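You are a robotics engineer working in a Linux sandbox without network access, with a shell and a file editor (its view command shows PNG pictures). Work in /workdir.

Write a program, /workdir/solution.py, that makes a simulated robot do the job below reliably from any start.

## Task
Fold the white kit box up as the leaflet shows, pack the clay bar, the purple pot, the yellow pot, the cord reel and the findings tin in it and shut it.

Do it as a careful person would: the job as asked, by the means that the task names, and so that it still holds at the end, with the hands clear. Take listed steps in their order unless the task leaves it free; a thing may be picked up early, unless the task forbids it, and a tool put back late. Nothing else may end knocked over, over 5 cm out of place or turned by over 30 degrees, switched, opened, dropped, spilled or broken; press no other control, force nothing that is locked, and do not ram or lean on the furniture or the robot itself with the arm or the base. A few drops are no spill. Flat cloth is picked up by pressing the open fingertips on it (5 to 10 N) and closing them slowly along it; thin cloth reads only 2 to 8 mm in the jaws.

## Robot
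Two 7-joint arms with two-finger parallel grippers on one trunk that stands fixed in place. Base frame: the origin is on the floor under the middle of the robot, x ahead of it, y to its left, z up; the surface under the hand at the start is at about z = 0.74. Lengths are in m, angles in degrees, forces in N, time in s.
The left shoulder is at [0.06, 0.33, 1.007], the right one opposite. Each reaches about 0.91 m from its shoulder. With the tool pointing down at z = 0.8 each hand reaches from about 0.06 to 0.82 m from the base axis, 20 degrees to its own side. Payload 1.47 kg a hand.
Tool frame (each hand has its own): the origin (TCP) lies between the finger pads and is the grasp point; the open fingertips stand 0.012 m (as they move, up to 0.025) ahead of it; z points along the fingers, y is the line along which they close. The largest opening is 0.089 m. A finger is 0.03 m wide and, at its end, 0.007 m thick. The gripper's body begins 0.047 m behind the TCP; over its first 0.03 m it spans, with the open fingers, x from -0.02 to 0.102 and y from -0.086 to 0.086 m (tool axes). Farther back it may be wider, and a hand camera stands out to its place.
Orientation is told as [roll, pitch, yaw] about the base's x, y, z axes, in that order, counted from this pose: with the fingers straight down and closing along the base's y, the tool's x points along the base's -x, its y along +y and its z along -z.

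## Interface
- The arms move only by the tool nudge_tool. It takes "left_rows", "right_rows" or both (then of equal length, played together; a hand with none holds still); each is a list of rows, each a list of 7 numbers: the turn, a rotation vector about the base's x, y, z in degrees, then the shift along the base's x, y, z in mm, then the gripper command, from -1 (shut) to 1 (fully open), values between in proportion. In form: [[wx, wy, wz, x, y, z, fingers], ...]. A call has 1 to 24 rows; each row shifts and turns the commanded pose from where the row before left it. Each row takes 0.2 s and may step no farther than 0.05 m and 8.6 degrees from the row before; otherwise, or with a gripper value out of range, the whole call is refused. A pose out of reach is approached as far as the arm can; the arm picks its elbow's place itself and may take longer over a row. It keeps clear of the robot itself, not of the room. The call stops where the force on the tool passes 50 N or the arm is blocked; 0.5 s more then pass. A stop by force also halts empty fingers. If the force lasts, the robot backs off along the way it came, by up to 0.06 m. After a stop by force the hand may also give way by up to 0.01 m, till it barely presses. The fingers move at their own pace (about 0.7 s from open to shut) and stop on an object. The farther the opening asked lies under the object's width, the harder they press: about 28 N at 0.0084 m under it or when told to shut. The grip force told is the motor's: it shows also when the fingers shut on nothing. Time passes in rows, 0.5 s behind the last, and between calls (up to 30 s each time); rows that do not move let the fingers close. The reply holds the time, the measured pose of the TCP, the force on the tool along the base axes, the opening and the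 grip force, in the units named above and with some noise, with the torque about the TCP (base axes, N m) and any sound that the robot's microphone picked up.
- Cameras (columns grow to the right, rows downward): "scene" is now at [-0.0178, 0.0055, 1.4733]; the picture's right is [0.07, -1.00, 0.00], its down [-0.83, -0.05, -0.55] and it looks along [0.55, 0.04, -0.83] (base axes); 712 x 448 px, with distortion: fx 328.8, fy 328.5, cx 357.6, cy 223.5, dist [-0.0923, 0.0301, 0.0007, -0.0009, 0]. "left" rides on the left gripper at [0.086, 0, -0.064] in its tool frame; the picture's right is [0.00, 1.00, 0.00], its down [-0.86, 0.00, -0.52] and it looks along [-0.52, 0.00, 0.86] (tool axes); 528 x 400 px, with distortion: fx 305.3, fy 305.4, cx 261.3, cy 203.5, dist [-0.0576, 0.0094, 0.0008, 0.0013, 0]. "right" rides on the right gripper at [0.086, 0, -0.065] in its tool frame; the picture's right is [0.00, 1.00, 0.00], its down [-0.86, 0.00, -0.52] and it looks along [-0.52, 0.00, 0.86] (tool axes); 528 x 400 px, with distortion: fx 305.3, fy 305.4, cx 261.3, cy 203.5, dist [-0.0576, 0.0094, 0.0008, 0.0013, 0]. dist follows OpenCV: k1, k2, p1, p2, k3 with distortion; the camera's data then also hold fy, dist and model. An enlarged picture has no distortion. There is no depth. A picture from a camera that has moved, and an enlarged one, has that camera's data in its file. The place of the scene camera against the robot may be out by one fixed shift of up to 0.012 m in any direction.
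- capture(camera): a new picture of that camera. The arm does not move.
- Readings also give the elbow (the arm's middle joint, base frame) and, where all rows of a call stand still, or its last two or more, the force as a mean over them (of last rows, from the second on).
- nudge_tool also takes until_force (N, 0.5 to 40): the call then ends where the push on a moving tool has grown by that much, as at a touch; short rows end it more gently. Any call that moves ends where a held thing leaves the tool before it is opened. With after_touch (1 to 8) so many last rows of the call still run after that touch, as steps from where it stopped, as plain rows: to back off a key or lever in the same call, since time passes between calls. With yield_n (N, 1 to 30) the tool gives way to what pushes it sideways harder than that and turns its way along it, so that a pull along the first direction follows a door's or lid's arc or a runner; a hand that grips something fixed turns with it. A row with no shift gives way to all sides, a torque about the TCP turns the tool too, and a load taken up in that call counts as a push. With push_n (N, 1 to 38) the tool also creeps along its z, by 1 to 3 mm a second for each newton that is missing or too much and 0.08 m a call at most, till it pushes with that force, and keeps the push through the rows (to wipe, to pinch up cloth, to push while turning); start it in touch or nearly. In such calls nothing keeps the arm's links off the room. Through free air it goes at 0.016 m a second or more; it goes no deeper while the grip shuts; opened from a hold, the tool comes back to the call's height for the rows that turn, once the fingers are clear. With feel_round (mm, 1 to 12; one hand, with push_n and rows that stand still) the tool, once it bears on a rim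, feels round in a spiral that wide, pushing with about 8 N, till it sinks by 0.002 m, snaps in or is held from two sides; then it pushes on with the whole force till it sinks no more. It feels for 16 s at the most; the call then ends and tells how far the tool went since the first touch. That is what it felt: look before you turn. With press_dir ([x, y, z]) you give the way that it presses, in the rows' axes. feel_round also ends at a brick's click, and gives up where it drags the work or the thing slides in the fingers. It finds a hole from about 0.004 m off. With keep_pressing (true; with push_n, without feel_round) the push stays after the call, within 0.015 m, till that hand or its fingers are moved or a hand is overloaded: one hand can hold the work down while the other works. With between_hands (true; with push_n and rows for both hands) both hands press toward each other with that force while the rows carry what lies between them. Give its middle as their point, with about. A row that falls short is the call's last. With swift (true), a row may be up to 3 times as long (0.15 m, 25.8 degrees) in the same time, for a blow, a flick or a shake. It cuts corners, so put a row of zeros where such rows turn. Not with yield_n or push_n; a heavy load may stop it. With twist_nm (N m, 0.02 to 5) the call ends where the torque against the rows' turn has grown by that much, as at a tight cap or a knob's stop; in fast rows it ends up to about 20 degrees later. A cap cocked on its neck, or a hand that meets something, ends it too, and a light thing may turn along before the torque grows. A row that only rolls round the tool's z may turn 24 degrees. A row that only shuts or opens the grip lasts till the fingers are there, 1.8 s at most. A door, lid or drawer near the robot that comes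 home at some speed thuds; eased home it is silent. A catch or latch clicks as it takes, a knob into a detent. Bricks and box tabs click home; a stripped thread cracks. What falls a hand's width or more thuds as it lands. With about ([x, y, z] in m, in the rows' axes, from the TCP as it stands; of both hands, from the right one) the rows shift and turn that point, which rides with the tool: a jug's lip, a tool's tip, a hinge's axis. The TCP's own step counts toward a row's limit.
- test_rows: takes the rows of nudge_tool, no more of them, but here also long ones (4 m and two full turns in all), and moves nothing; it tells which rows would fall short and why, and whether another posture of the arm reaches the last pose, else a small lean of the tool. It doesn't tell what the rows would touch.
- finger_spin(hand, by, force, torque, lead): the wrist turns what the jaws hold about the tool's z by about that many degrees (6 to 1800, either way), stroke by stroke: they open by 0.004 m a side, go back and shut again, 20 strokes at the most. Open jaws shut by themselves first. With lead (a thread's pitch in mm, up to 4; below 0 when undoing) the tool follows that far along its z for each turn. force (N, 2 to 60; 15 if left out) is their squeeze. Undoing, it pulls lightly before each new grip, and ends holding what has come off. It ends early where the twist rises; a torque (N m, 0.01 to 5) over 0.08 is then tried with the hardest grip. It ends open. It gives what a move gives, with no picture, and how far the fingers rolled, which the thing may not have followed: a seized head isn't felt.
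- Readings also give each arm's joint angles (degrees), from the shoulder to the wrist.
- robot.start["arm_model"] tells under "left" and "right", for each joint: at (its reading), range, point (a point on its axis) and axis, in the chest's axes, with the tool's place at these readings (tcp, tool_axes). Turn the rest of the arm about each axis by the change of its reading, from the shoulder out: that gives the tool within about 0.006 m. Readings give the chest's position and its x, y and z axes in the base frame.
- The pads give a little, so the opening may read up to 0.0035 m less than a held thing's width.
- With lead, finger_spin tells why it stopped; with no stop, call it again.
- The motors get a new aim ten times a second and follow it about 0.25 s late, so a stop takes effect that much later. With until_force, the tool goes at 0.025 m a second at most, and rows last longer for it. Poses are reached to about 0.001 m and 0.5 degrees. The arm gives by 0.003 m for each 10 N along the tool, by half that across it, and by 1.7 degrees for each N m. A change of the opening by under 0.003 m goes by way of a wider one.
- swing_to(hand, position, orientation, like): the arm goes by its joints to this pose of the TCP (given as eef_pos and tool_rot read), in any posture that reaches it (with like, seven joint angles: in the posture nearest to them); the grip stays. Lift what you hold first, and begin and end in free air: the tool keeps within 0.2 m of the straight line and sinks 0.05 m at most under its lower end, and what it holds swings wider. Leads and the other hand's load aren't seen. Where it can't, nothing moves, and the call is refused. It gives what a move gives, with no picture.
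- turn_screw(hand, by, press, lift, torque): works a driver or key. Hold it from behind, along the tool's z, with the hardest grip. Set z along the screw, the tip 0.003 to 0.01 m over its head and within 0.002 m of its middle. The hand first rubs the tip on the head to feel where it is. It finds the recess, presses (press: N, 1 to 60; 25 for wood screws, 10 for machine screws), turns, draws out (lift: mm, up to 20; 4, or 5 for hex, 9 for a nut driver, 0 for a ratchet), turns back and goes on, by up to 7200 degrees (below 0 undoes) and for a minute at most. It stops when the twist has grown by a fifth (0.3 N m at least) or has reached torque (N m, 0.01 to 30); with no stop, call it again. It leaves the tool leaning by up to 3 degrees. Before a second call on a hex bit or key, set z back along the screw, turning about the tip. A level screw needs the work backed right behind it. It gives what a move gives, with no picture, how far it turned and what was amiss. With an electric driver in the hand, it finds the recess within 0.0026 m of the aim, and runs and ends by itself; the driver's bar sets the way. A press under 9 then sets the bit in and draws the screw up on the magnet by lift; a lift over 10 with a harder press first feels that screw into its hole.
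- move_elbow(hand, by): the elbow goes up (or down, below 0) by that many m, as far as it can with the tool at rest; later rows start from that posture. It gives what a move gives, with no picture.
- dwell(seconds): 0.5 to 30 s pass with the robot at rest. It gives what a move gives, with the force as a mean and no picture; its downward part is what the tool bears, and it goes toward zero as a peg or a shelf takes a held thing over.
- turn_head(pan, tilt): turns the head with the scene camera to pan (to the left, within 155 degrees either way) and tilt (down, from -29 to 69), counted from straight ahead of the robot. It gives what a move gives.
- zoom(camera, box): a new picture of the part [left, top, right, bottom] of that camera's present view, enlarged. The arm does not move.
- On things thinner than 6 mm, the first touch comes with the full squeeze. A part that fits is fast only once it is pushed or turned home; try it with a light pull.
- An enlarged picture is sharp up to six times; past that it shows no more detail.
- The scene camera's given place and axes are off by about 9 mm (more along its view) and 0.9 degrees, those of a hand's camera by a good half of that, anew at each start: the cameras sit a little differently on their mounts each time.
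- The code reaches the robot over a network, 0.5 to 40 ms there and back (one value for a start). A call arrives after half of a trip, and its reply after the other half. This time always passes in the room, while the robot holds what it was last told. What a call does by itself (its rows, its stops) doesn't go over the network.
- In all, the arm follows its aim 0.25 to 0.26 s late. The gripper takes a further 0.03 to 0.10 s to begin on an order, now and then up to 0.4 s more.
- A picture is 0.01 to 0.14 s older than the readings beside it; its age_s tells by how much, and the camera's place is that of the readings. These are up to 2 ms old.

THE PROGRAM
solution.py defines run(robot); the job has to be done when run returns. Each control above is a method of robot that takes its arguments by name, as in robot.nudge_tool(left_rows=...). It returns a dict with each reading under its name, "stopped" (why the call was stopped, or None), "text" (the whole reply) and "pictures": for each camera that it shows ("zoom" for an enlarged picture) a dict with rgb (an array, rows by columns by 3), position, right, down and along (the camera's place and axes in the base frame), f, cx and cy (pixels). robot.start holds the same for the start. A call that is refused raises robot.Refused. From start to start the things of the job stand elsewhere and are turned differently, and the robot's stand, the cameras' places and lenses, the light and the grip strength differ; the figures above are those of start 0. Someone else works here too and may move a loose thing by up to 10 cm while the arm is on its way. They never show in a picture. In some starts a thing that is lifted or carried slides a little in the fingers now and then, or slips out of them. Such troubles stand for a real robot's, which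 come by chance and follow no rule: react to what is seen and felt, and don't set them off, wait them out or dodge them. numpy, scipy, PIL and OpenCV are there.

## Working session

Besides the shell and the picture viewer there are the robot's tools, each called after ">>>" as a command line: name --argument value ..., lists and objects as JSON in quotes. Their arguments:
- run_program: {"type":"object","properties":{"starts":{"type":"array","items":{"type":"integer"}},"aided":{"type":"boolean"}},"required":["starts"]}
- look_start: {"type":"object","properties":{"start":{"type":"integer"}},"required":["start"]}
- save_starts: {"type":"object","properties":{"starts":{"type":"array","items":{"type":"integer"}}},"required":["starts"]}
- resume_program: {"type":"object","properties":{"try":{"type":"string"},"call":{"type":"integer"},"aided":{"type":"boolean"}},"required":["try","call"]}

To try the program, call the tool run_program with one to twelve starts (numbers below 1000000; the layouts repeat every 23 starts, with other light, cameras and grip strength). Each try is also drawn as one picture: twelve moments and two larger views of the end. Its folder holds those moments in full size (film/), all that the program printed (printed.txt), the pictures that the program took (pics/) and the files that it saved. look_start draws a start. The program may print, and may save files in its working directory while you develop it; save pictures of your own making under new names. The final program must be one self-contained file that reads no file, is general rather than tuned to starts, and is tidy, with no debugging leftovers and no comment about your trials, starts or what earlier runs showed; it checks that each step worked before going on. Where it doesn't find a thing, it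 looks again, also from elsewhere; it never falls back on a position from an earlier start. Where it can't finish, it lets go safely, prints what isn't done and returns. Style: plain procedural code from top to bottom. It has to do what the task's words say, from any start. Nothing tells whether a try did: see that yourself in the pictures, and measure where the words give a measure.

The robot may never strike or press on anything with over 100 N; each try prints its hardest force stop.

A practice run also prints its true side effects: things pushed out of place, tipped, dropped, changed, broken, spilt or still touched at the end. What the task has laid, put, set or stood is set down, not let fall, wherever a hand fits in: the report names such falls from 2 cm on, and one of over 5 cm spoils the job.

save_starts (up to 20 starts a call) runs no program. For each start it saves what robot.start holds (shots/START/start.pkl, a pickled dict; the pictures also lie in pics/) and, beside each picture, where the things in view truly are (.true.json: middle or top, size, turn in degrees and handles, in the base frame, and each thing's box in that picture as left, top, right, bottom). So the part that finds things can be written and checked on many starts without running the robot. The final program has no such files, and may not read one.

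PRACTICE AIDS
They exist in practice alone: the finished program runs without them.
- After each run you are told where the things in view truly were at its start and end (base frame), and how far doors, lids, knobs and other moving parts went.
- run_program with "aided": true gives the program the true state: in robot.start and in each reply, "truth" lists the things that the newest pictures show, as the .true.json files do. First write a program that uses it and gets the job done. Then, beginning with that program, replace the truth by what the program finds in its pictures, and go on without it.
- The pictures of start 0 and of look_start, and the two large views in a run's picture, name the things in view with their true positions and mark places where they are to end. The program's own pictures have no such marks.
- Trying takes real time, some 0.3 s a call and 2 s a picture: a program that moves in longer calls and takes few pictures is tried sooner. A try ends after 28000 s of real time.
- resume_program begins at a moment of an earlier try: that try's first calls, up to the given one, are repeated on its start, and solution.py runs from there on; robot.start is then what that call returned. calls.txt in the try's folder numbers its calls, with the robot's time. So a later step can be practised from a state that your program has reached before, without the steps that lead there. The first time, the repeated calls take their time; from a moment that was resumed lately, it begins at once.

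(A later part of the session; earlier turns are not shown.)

```bash
cd /workdir; cat src/p3.py
```

```text
# ---------------------------------------------------------------- seeing the things

WOOD, CARD = (165, 128, 78), (105, 99, 84)
TIN_SIDE = {WOOD: (94, 73, 44), CARD: (123, 116, 98)}  # it mirrors what is round it
THINGS = {  # length, width, height; size and colour of the patch on top; bands of colour, from and to which height
    "clay bar": ((70, 28, 22), (44, 27), (190, 178, 152), [(0, 22, (190, 160, 92))]),
    "purple pot": ((39, 39, 25), (33, 33), (102, 76, 135), [(0, 15, (115, 88, 140)), (15, 25, (42, 32, 32))]),
    "yellow pot": ((39, 39, 25), (33, 33), (205, 158, 28), [(0, 15, (200, 152, 45)), (15, 25, (45, 35, 22))]),
    "cord reel": ((40, 40, 24), (30, 30), (58, 110, 68), [(0, 24, (175, 152, 105)), (2.5, 21.5, (30, 78, 48))]),
    "findings tin": ((44, 44, 20), (35, 35), (178, 165, 148), [(0, 20, (190, 183, 165))]),
}
LOOKALIKE = {"clay bar": "findings tin", "findings tin": "clay bar"}
TILTS = (0, 90, 180)  # upright; on its side, with its top toward its own y; upside down


def size_of(name, tilt=None):
    """A thing's length, width and height as it lies."""
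    length, width, height = THINGS[name][0]
    return (length, height, width) if (S["tilt"][name] if tilt is None else tilt) == 90 else (length, width, height)


def tones(rgb):
    """Brightness and two hues, in which light and colour cast are mere offsets."""
    red, green, blue = np.moveaxis(np.log(np.asarray(rgb, np.float32) + 20), -1, 0)
    return np.stack([0.7 * green, 2.5 * (red - green), 1.5 * (blue - green)], -1).astype(np.float32)


def slices(name, tilt, ground):
    """A thing as level slices, the lowest first: each its depth under the top, shift along y, extent and colour."""
    _, patch, patch_colour, bands = THINGS[name]
    length, width, height = size_of(name, tilt)
    parts = []
    if length == height:
        if name == "findings tin":  # its upright faces mirror the ground
            bands = [(0, width, ground), (2, width - 2, (150, 138, 122))]
        for drop in np.linspace(height - 1, 1, 14):
            chord, patch_chord = 2 * np.sqrt((np.square([length / 2, patch[0] / 2]) - (drop - height / 2) ** 2).clip(0))
            strips = [(chord, *band) for band in bands] + [(patch_chord, width - 2, width, patch_colour)]
            parts += [(drop, (low + high - width) / 2, (long, high - low), np.multiply(colour, 1 - drop / height / 2))
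                      for long, low, high, colour in strips if long]
        return parts
    for drop in np.linspace(height, 0, 8):
        level = {0: height - drop, 90: 0, 180: drop}[tilt]
        colour = [colour for low, high, colour in bands if low <= level <= high][-1]
        side = TIN_SIDE[ground] if name == "findings tin" else np.multiply(colour, 0.57)
        parts.append((drop, 0, (length, width), side if drop else colour))
    return parts if tilt else parts + [(0, 0, patch, patch_colour)]


def likeness(name, tilt, yaw, slant, ground, size):
    """How a thing looks on a level grid through its widest part, seen at a slant, and how much each cell counts."""
    length, width, height = size_of(name, tilt)
    steps = np.arange(-round((length / 2 + 9) / size), round((length / 2 + 9) / size) + 1) * size
    grid, slant = (way @ about_z(yaw)[:2, :2] for way in (np.stack(np.meshgrid(steps, steps), -1), slant))
    widest = height / 2 if length == height else 0

    def outside(drop, aside, extent):
        local = abs(grid - slant * (drop - widest) - (0, aside))
        if length == width:
            return np.linalg.norm(local, axis=-1) - extent[0] / 2
        return np.maximum(local[..., 0] - extent[0] / 2, local[..., 1] - extent[1] / 2)

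    image = np.zeros((*grid.shape[:2], 3)) + ground
    for *shape, colour in slices(name, tilt, ground):
        image += (colour - image) * np.clip(0.5 - outside(*shape) / size, 0, 1)[..., None]
    weight = np.clip(1.5 - outside(widest, 0, (length, width + widest / 2)) / 4.5, 0, 1)
    return tones(cv2.GaussianBlur(image, (0, 0), 0.8)), np.float32(weight / weight.sum())


def thing_scores(view, name, tilt, centre, reach, size):
    """Over a level grid round a world point: how well the thing fits at each place, and at which yaw."""
    length, width, height = size_of(name, tilt)
    ground, floor = (CARD, 3) if in_tray(centre) else (WOOD, 0)
    rim, level = round((length / 2 + 9) / size), height / 2 if length == height else height
    grid = level_grid(centre, (round(reach / size) + rim) * size, size, floor + level)
    image = tones(cv2.GaussianBlur(from_above(view, grid), (0, 0), 0.6))
    grid = grid[rim:-rim, rim:-rim]
    ray = eye(view)[0] - grid[len(grid) // 2, len(grid) // 2]
    yaws = np.arange(0, 360, 12) if length == height else np.arange(0, 180 if length != width else 1, 4 * size)
    scores = []
    for yaw in yaws:
        shape, weight = likeness(name, tilt, yaw, ray[:2] / (ray[2] + level), ground, size)
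        shape -= np.tensordot(weight, shape, 2)
        strength = np.sum(weight[..., None] * shape ** 2)
        spread = np.sum(cv2.filter2D(image ** 2, -1, weight) - cv2.filter2D(image, -1, weight) ** 2, -1)
        overlap = cv2.matchTemplate(image, weight[..., None] * shape, cv2.TM_CCORR)
        scores.append(overlap / np.sqrt(strength * np.maximum(spread[rim:-rim, rim:-rim], 0.4 * strength)))
    return grid, np.max(scores, 0) * in_sight(view, grid, 0.75), yaws[np.argmax(scores, 0)]


def vacant(name, view, world_points):
    """Which places in the tray or on open table hold no other thing. Elsewhere much looks like a toppled one."""
    outline = cv2.convexHull(np.float32(project(view, to_world(box_points()))))[:, 0].tolist()
    free = ~inside(outline, project(view, world_points))
    free &= (charted("room", world_points) > 8) & (charted("ledge", world_points) > 8)
    free |= in_tray(S["box"]) & np.all(abs(to_box(world_points)[..., :2]) < (50, 68), -1)
    return free & np.all([gap_to(other, world_points) > 8 for other in set(S["things"]) - {name}], 0)


def spot(view, name, tilt, centre, reach, size):
    """How well the thing fits at its best place within reach of a world point, and that place with its yaw."""
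    grid, scores, yaws = thing_scores(view, name, tilt, centre, reach, size)
    if name in LOOKALIKE and reach > 15 and not tilt:
        rival = thing_scores(view, LOOKALIKE[name], 0, centre, reach, size)[1].astype(np.float32)
        scores *= scores > cv2.dilate(rival, np.ones((round(40 / size) | 1,) * 2))
    if tilt and reach > 15:
        scores *= vacant(name, view, grid)
    best = np.unravel_index(np.argmax(scores), scores.shape)
    return scores[best], np.array([*grid[best][:2], yaws[best]])


def in_tray(world_point):
    return S["folds"]["front"] > 80 and np.all(abs(to_box((*world_point[:2], 0))[:2]) < (75, 88))


def see_thing(name, centre, reach, view=None, sure=0.66, tilt=None):
    """Look closely for a thing near a world point, and then at how it lies. Tells whether it is there."""
    view = view or zoom(level_grid(centre, reach + 45, reach + 45, 12).reshape(-1, 3))
    tilt = S["tilt"][name] if tilt is None else tilt
    score, place = spot(view, name, tilt, centre, reach, 2)
    if score <= sure:
        return False
    if tilt or score < 0.8:
        fits = {other: spot(view, name, other, place, 14, 2) for other in TILTS}
        tilt = max(TILTS, key=lambda other: fits[other][0] + 0.08 * (other == S["tilt"][name]))
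        place = fits[tilt][1]
    S["tilt"][name], S["things"][name] = tilt, spot(view, name, tilt, place, 4, 0.8)[1]
    return True


def see_from_head(name, tilt=None):
    """Look for a thing where it last was, then in the tray, then all over the table."""
    tilt = S["tilt"][name] if tilt is None else tilt
    if name in S["things"] and see_thing(name, S["things"][name], 60, tilt=tilt):
        return True
    if in_tray(S["box"]) and see_thing(name, S["box"], 75, tilt=tilt):
        return True
    score, place = spot(capture("scene"), name, tilt, S["box"][:2] + (130, -80), 460, 3)
    return score > 0.45 and see_thing(name, place, 30, tilt=tilt)


def see_from_hand(name, tilt, x, y, azimuth):
    """Look for a thing from over a place, with the hand's camera toward an azimuth."""
    if charted("ledge", to_world((x, y, 0))) < -120:
        return False
    hand = min(SIGN, key=lambda hand: stretch(hand, (x, y, 0), (0, 0, 0)))
    make_way(hand)
    S["grip"][hand] = 1
    cross_to(hand, (*lookout(hand, x, y, 160), azimuth, 0, 0))
    pause(0.5)
    view = capture(hand)
    park(hand)
    origin, axes = eye(view)
    score, place = spot(view, name, tilt, origin + axes[:, 2] * (S["table"] - origin[2]) / axes[2, 2], 190, 3)
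    if score <= 0.45 or not see_thing(name, place, 20, view, tilt=tilt):
        return False
    if charted("open", place) < 0:
        chart_bare(place)
    return True


def find_thing(name):
    """Look with the head, then with the hands: where it last was, round the lid, in the tray. It may have toppled."""
    posts = [(170, -190, -90), (350, 0, 0), (170, 190, 90), (0, 0, 0), (400, -220, 0), (400, 160, 0), (-60, -190, 0)]
    if name in S["things"]:
        posts.insert(0, (*base_of(name)[:2] + (40, 0), 0))
    for tilt in sorted(TILTS, key=lambda tilt: tilt != S["tilt"][name]):
        if see_from_head(name, tilt) or any(see_from_hand(name, tilt, *post) for post in posts):
            return
    raise RuntimeError(f"the {name} was not found")


def distance_to(cells):
    return 4 * cv2.distanceTransform(np.uint8(cells == 0), cv2.DIST_L2, 5)


def chart_table(view):
    """Map the way to the table's edge and to whatever else stands on it, how high that may rise and what it hides."""
    grid = level_grid(S["box"][:2] + (60, -40), 560, 4, 0)
    tone = tones(from_above(view, grid))
    local, seen = to_box(grid), in_sight(view, grid)
    card = np.any([inside(panel[3], local) for panel in PANELS.values()], 0)
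    from_card = distance_to(card)
    round_card = tone[(from_card > 12) & (from_card < 60) & seen]
    wood = np.median(round_card[round_card[:, 0] > np.median(round_card[:, 0])], 0)
    white = np.median(tone[card & seen], 0)
    woody = (tone[..., 1:] - white[1:]) @ (wood - white)[1:] / np.sum((wood - white)[1:] ** 2)
    bare = np.uint8(seen & (woody > 0.55) & (tone[..., 0] > wood[0] - 0.45))
    bare = cv2.morphologyEx(bare, cv2.MORPH_OPEN, np.ones((2, 2))) > 0
    parts = cv2.connectedComponents(np.uint8(bare | (from_card < 12)))[1]
    top = np.zeros(bare.shape, np.uint8)
    cv2.fillConvexPoly(top, cv2.convexHull(cv2.findNonZero(np.uint8(bare & (parts == np.median(parts[card]))))), 1)
    ledge = distance_to(top == 0) - distance_to(top)
    known = from_card < 12
    for name, height in ((name, height) for name in S["things"] for height in (0, 25)):
        known |= gap_to(name, grid + (eye(view)[0] - grid) * height / (eye(view)[0][2] - S["table"])) < 14
    pale = (tone[..., 0] > wood[0] - 0.2) & (woody < 0.4)
    clutter = seen & ~bare & ~known & ((ledge > 20) | (ledge > -80) & pale)
    room = distance_to(cv2.morphologyEx(np.uint8(clutter), cv2.MORPH_OPEN, np.ones((4, 4))))
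    free = bare | known
    S["chart"] = {"corner": grid[0, 0, :2], "eye": eye(view)[0], "ledge": ledge, "room": room,
                  "rise": 1.5 * (distance_to(free) - room), "open": distance_to(~free) - distance_to(free)}


def chart_bare(world_point):
    """A thing stands at this place, which is hidden from the head: so the table round it is bare."""
    chart = S["chart"]
    away = np.linalg.norm(4 * np.indices(chart["rise"].shape).T + chart["corner"] - world_point[:2], axis=-1)
    chart.update(rise=np.minimum(chart["rise"], 1.5 * (away - 45)), room=np.maximum(chart["room"], 80 - away))


def charted(kind, world_points):
    chart = S["chart"][kind]
    cells = np.clip(np.round((world_points[..., :2] - S["chart"]["corner"]) / 4).astype(int), 0, len(chart) - 1)
    return chart[cells[..., 1], cells[..., 0]]


def headroom(world_points):
    """How clear points in the air are of the table's clutter: by being high enough or in front of bare table."""
    if "chart" not in S:
        return np.full(len(world_points), np.inf)
    head, height = S["chart"]["eye"], world_points[:, 2] - S["table"]
    nearer = np.maximum(1 - height / (head[2] - S["table"]), 0.1)
    behind = head + (world_points - head) / nearer[:, None]
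    return np.maximum((height - charted("rise", world_points)) / 1.8, 0.7 * nearer * charted("open", behind))


def gap_to(name, world_points):
    """How far the points are from a thing's outline."""
    (length, width, _), (x, y, yaw) = size_of(name), S["things"][name]
    local = abs((world_points[..., :2] - (x, y)) @ about_z(yaw)[:2, :2])
    if length == width:
        return np.linalg.norm(local, axis=-1) - length / 2
    return np.linalg.norm(np.maximum(local - (length / 2, width / 2), 0), axis=-1)


def survey():
    """Find the things and chart the table. A thing that only a hand's camera finds must not count as clutter."""
    missing = [name for name in THINGS if not see_from_head(name)]
    chart_table(capture("scene"))
    for name in missing:
        with suppress(RuntimeError):
            find_thing(name)
            chart_table(capture("scene"))
```

```bash
cd /workdir; grep -H "passed its limit" runs/0[789]*/printed.txt runs/1*/printed.txt | cut -c1-170; ls -d runs/0[789]* runs/1* | wc -l; grep -B4 -A3 "passed its limit" runs/10[01]*/log.txt | cut -c1-220; sed -n 58,64p runs/104_start94/calls.txt | cut -c1-600
```

```text
runs/072_start1/printed.txt:Trouble in shut_lid: stopped in row 18 (right hand): the force on the tool passed its limit at 54 N (the readings are from after the stop); th
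runs/072_start1/printed.txt:Trouble in shut_lid: stopped in row 20 (left hand): the force on the tool passed its limit at 63 N (the readings are from after the stop) (han
runs/072_start1/printed.txt:Trouble in shut_lid: stopped in row 6 (right hand): the force on the tool passed its limit at 59 N (the readings are from after the stop) (han
runs/075_start12/printed.txt:Trouble in fold_side: stopped in row 4 (right hand): the force on the tool passed its limit at 50 N (the readings are from after the stop); t
runs/075_start17/printed.txt:Trouble in fold_side: stopped in row 4 (right hand): the force on the tool passed its limit at 50 N (the readings are from after the stop); t
runs/083_start12/printed.txt:RuntimeError: stopped in row 13 (right hand): the force on the tool passed its limit at 50 N (the readings are from after the stop); the comm
runs/084_start68/printed.txt:Trouble in lock_front: stopped in row 7 (right hand): the force on the tool passed its limit at 53 N (the readings are from after the stop); 
runs/084_start68/printed.txt:Trouble in shut_lid: stopped in row 8 (left hand): the force on the tool passed its limit at 51 N (the readings are from after the stop) (han
runs/085_start23/printed.txt:Trouble in fold_side: stopped in row 3 (left hand): the force on the tool passed its limit at 50 N (the readings are from after the stop); th
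runs/085_start26/printed.txt:Trouble in fold_ears: stopped in row 4 (left hand): the force on the tool passed its limit at 50 N (the readings are from after the stop); th
runs/086_start36/printed.txt:Trouble in raise_front: stopped in row 15 (right hand): the force on the tool passed its limit at 50 N (the readings are from after the stop)
runs/104_start94/printed.txt:Trouble in fold_side: stopped in row 4 (right hand): the force on the tool passed its limit at 50 N (the readings are from after the stop); t
91
runs/101_start183/log.txt-298 [578] start_crease/<genexpr>/lift_edge: L[214.4 121.6 15.7] f[1.1 13.4 0.1] (r[-4 -6 24]) LW24 off[3 -4 0 0] 
runs/101_start183/log.txt-299 [579] start_crease/<genexpr>/lift_edge: L[213.7 100.3 35.4] f[1.6 5.4 4.2] (r[-2 -5 24]) LW68 
runs/101_start183/log.txt-300 [580] <genexpr>/lift_edge/move: L[206.5 142.8 47.9] f[0.4 -0.1 0.2] (r[-4 -6 24]) LW31 
runs/101_start183/log.txt-301 [585] crease_wing/push_over/move: L[211.6 60.8 10.5] f[-0.4 3.7 3.1] (r[-1 -9 22]) LW165 off[-1 2 0 0] 
runs/101_start183/log.txt:302 [587] crease_wing/push_over/pause: L[210.1 58.4 10.8] f[0.3 0.8 2.6] STOP stopped (right hand): the force on the tool passed its limit at 50 N (the readings are from after the stop); the com
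runs/101_start183/log.txt-303 [590] crease_wing/push_over/move: L[209.9 130.2 70.8] f[-0.3 0.7 -0.1] LW93 
runs/101_start183/log.txt-304 [591] crease_wing/let_go/shift: R[206.6 -41.5 78.7] f[0.2 0.3 0.1] 
runs/101_start183/log.txt-305 [594] stand_by/travel/move: R[-107.2 -316.8 168.7] f[0.2 -0.6 -0.5] ELBOW-350 J[-21.5, -4.0, -11.6] 
58 88.2 s nudge_tool
59 90.3 s nudge_tool
60 91.0 s nudge_tool
61 92.3 s nudge_tool
62 93.3 s nudge_tool
63 98.6 s nudge_tool
64 99.7 s nudge_tool
```

```bash
cd /workdir; sed -n 412,450p runs/104_start96/log.txt | cut -c1-200; echo; sed -n 268,320p runs/104_start183/log.txt | cut -c1-200; cat runs/09[0-9]*/printed.txt runs/1*/printed.txt | cut -c1-90 | sort | uniq -c | sort -rn | head -40
```

```text
 spot clay bar t0 r10 0.93
 spot clay bar t0 r4 0.92
 see_thing clay bar err[-1.3 0.4 -1.4]
 spot purple pot t0 r10 0.95
 spot purple pot t0 r4 0.94
 see_thing purple pot err[-1.1 0.4 0. ]
 spot yellow pot t0 r10 0.98
 spot yellow pot t0 r4 0.97
 see_thing yellow pot err[-0.1 0.4 0. ]
 spot cord reel t0 r10 0.85
 spot cord reel t0 r4 0.81
 see_thing cord reel err[-1.3 0.6 0. ]
280 [522] travel/move/move: R[203.1 -46.9 15. ] f[-0.3 0.2 -0.3] 
281 [525] hold_down/touch_down/shift: R[205.4 -47.1 3.3] f[1.5 0.5 3. ] 
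PRINT Trouble in crease_wing: the fingers found nothing under them
282 [526] back_off/lift_clear/shift: R[204.5 -48.2 20.4] f[-0.5 -0.2 -0.1] 
283 [532] back_off/lift_clear/shift: R[205.8 -47.9 152.2] f[0.2 0.7 0.2] 
284 [535] cross_to/move/move: R[97. -375.1 338.1] f[1. -0.8 0.3] 
285 [540] cross_to/move/move: L[164.3 219.9 340.6] f[0.6 -0.5 -0.4] 
286 [541] park_both/park/right_the_elbow: L[164.3 219.9 340.5] f[-1.1 0.5 0.6] 
 fit_box 0.85 err[-0.6 0.9 0.3]
 measure_fold left wing -0 fit0.19 true 0.4
 spot clay bar t0 r10 0.93
 spot clay bar t0 r4 0.92
 see_thing clay bar err[-1.3 0.4 -1.4]
 spot purple pot t0 r10 0.95
 spot purple pot t0 r4 0.94
 see_thing purple pot err[-1.1 0.4 0. ]
 spot yellow pot t0 r10 0.98
 spot yellow pot t0 r4 0.96
 see_thing yellow pot err[-0.1 0.4 0. ]
 spot cord reel t0 r10 0.85
 spot cord reel t0 r4 0.81
 see_thing cord reel err[-1.3 0.6 0. ]
 spot findings tin t0 r10 0.82
 spot findings tin t0 r4 0.79
 see_thing findings tin err[-0.1 0.6 0. ]
289 [546] travel/move/move: R[208.4 -50. 16.4] f[-0.3 -0.7 -0.4] 
290 [549] hold_down/touch_down/shift: R[207.3 -48.8 3.3] f[-0.6 0.3 1. ] STOP touch

187 [356] raise_front/let_go/shift: L[48.7 20.3 61.4] f[-0.1 0.2 1. ] off[-2 2 -1 0] 
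188 [359] travel/move/move: L[201.6 66.7 171.6] f[-0. -0.8 -0.3] 
189 [360] travel/move/move: R[-177. -1.3 110. ] f[0.6 0.1 0.7] ELBOW-375 J[15.6, -24.9, -23.5] 
190 [361] stand_by/travel/right_the_elbow: R[-176.6 -1.4 110.5] f[0.6 -0.4 0.9] ELBOW-346 J[4.0, -23.4, -11.5] 
191 [366] travel/move/move: R[-210.1 -156.5 168.8] f[-0.1 -0.6 -0.2] 
 fit_box 0.98 err[1.1 0.7 0. ]
 measure_fold front 42 fit0.15 true None
>> lock_front at call 192
193 [371] travel/move/move: R[-183.1 -19.1 61.7] f[0.3 0.6 0.3] off[-1 0 0 0] 
194 [374] travel/move/move: L[78.8 1.7 62.8] f[0.1 -0. -1.1] w89 
195 [374] attempt/lock_front/roll_front: L[78.2 1.9 63.2] f[0.3 -0.8 -0.3] w89 
196 [377] lock_front/roll_front/shift: L[78.3 1.3 37.5] f[1.1 -0.5 3.7] w91 RS89 LS91 off[-1 3 0 0] 
197 [379] lock_front/roll_front/shift: L[74.4 -2. 32.5] f[1. 1.3 12.7] w91 RB91 LB95 RS92 
198 [386] roll_front/move/move: (l[0 0 13]) R[-50.8 -21.4 85.3] f[-3.7 0.9 2. ] IW16 RB94 WT34 LB103 FW90 LF101 
199 [388] roll_front/move/move: (l[0 0 15]) R[-28.7 -25.1 59.8] f[-2.8 1.5 5.4] IW33 WT56 LB106 RF90 LF116 off[0 3 0 0] STOP touch
200 [391] lock_front/roll_front/pause: L[73.2 -4.4 29. ] f[-0.4 -0.7 13.7] w87 R[-28.6 -25. 59.3] f[-3. 1.3 4.5] 
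PRINT Trouble in lock_front: the front did not roll over the ears
201 [392] back_off/lift_clear/shift: L[73.6 2.5 35.4] f[0.4 1.9 0.9] w89 LB114 LS83 off[2 2 -1 0] 
202 [397] back_off/lift_clear/shift: L[73.4 1.6 149.9] f[-0.4 -0.4 0.7] w89 (r[-2 -1 4]) RB86 LB88 
203 [398] back_off/lift_clear/shift: R[-29.8 -24.3 77. ] f[-0.8 -0.1 1.9] IW24 WT47 RF93 FW88 RS82 LF102 LS77 off[5 2 -1 0] 
204 [401] back_off/lift_clear/shift: R[-28.9 -25.6 149.2] f[-0.2 -0.5 0.3] IW15 WT31 RF88 FW52 RS74 LF87 off[18 2 1 0] 
205 [407] cross_to/move/move: L[403.6 330.8 331.8] f[-0.1 0.6 -0.9] w89 LS72 
206 [408] cross_to/move/move: L[418.9 344.8 339.2] f[-1.5 0.9 -1. ] w89 
207 [413] cross_to/move/move: R[-4.7 -75.4 332.4] f[0.9 -0.5 0.5] 
208 [414] cross_to/move/move: R[-3.2 -77.8 340.4] f[-0.6 -0.1 0.6] 
 fit_box 0.99 err[0.7 0.2 -0. ]
210 [419] travel/move/move: R[-186. -18.5 65.7] f[0.2 -0.4 -0.1] off[-1 0 0 0] 
211 [424] travel/move/move: L[76. 1.9 62.5] f[0. 0.4 -1.1] w89 
212 [424] attempt/lock_front/roll_front: L[76.1 2.7 63.4] f[0.1 -0.3 0.6] w89 
213 [427] lock_front/roll_front/shift: L[75.2 2.2 40. ] f[-0.5 0.1 4. ] w90 LS88 RS87 
214 [429] lock_front/roll_front/shift: L[71.3 -1.1 32.5] f[0.1 0.4 11.7] w91 RB92 LB93 RS92 LS92 
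215 [435] roll_front/move/move: (l[1 0 13]) R[-41.1 -21.3 54.9] f[-1.9 -0.8 3.5] IW31 WT67 RF90 FW90 LF90 
216 [438] roll_front/move/move: (l[0 -1 14]) R[-37.2 -21. 27.5] f[2.7 -0.8 3.4] IW67 WT69 
217 [440] lock_front/roll_front/pause: L[70.4 -2.6 30.7] f[1.3 -0.5 14.2] w91 R[-37.7 -21. 27.3] f[2. -1.4 2.3] 
218 [441] lock_front/roll_front/shift: L[69.7 3.5 67.9] f[-0.5 -0.5 -0.6] w89 WT72 FW87 RS87 LB88 RB87 off[-2 2 0 0] 
219 [442] travel/move/move: L[69.2 3.1 85.7] f[0.3 0.4 0.1] w89 off[-3 2 0 0] 
220 [444] travel/move/move: L[97.6 43. 14.9] f[0.2 0.8 0.5] LS87 off[-5 2 0 0] 
221 [447] hold_down/touch_down/shift: L[99. 44.3 4.8] f[-0.9 0.4 1.5] IW65 off[-6 2 -1 0] STOP touch
222 [448] seat_front/hold_down/shift: L[99. 44. 4.5] f[1.1 -0. 4.5] 
223 [450] seat_front/hold_down/shift: L[98.8 40.2 3.5] f[-0.3 12.5 29.2] off[-7 0 -1 0] 
224 [453] seat_front/move/move: (l[0 9 28]) R[-35.8 -15.9 12.8] f[4.9 -0. -0.5] IW77 WT67 off[-8 3 -2 0] 
225 [455] lock_front/seat_front/shift: (l[0 9 29]) R[-49.5 -15.4 11.7] f[3.9 -0.1 -0.7] IW96 BW3 off[-8 4 -2 3] 
226 [458] lock_front/seat_front/shift: (l[-4 5 27]) R[-68.1 -13.1 11.1] f[12.5 1.4 -4.4] IW111 FW90 WT69 off[-14 4 -4 3] 
227 [462] lock_front/seat_front/shift: (l[-4 3 29]) R[-69. -13.9 3.3] f[1.8 9.7 24.5] BW0 off[-14 4 -4 0] 
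228 [463] lock_front/seat_front/shift: L[100.7 70. 55.9] f[0.8 -0.4 0.1] (r[2 8 20]) 
229 [465] seat_front/move/move: L[-74.7 67. 68.3] f[-0.6 0. 0.4] (r[1 9 20]) off[1 3 -4 0] 
230 [468] seat_front/touch_down/shift: L[-74.5 67.6 55.9] f[0.3 -0.3 1.3] (r[1 8 21]) STOP touch
231 [471] lock_front/seat_front/shift: L[-75.2 64.2 52.7] f[5.4 15.1 31.5] (r[0 4 22]) IW95 WT86 off[1 2 -4 0] | heard: click, click
232 [472] lock_front/seat_front/shift: (l[3 11 31]) R[-40.1 -15.6 9.4] f[0.8 -0.6 -0.9] IW92 off[0 0 -4 1] 
233 [474] seat_front/let_go/shift: (l[2 10 30]) R[-39.8 -16.6 85. ] f[0.4 0.3 -1.2] WT88 
234 [475] travel/move/move: (l[3 12 32]) R[-40.1 -16.9 111.1] f[0.5 0.3 0.4] 
235 [476] stand_by/travel/right_the_elbow: (l[3 10 31]) R[-39.5 -16.8 110.9] f[-0.4 -0.9 -0.1] IW90 
236 [478] travel/move/move: (l[2 9 31]) R[-208.4 -154.5 169. ] f[-0.7 0.6 0.3] off[0 -2 -4 1] ELBOW-347 J[-8.0, -3.7, -14.3] 
     36 The box is folded, packed and shut.
     19 Trouble in pack: dropped
      6 Trouble in pack: the cord reel has moved
      4 Trouble in pack: the yellow pot was not found
      4 Trouble in pack: the findings tin has moved
      4 Trouble in pack: a place was out of reach
      2 yellow pot [806, -83, 752] 65.0 0
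      2 purple pot [897, -194, 752] 153.0 0
      2 findings tin [444, -199, 750] -49.0 0
      2 Trouble in pack: the clay bar has moved
      1 white kit box [493, 79, 741] -91.0 0
      1 white kit box [487, 59, 741] -89.0 0
      1 cord reel [612, -116, 752] -59.0 0
      1 cord reel [609, -114, 752] -58.0 0
      1 clay bar [760, -179, 751] -42.0 0
      1 [0.4922, 0.124, 0.7674] [0.0, 0.3, -178.8] [10.1, 21.8, 15.1, 126.6, -10.6, 32.5, 34.2] [0
      1 [0.4419, 0.1133, 0.7669] [0.1, 0.2, -178.9] [9.8, 16.5, 19.0, 135.3, -10.8, 29.3, 38.5] [0
      1 ['stops so far: 2, the hardest at 50 N']
      1 ["stopped in row 7 (right hand): the force on the tool changed by as much as was asked; th
      1 Trouble in topple: the cord reel has moved
      1 Trouble in pack: the purple pot was missed
      1 Trouble in pack: the fingers found nothing under them
      1 Trouble in pack: the findings tin does not go into the tray
      1 Trouble in pack: stopped in row 17 (right hand): the held thing left the tool; the command
      1 Trouble in pack: stopped in row 16 (right hand): the held thing left the tool; the command
      1 Trouble in pack: stopped in row 10 (left hand): the held thing left the tool; the commande
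      1 Trouble in lock_front: the front did not roll over the ears
      1 Trouble in fold_side: stopped in row 4 (right hand): the force on the tool passed its limi
      1 Trouble in find_box: a place was out of reach
      1 Trouble in crease_wing: the fingers found nothing under them
      1 Traceback (most recent call last):
      1 SyntaxError: name 'plan_grip' is used prior to global declaration
      1 Not done: pack the yellow pot, pack the cord reel, pack the findings tin, shut the lid.
      1 Not done: pack the findings tin, shut the lid.
      1 Not done: pack the cord reel, pack the findings tin, shut the lid.
      1   File "solution.py", line 1814
      1   File "<frozen runpy>", line 88, in _run_code
      1   File "<frozen runpy>", line 293, in run_path
      1   File "<frozen runpy>", line 266, in _get_code_from_file
      1   File "<frozen runpy>", line 203, in _run_module_as_main
```

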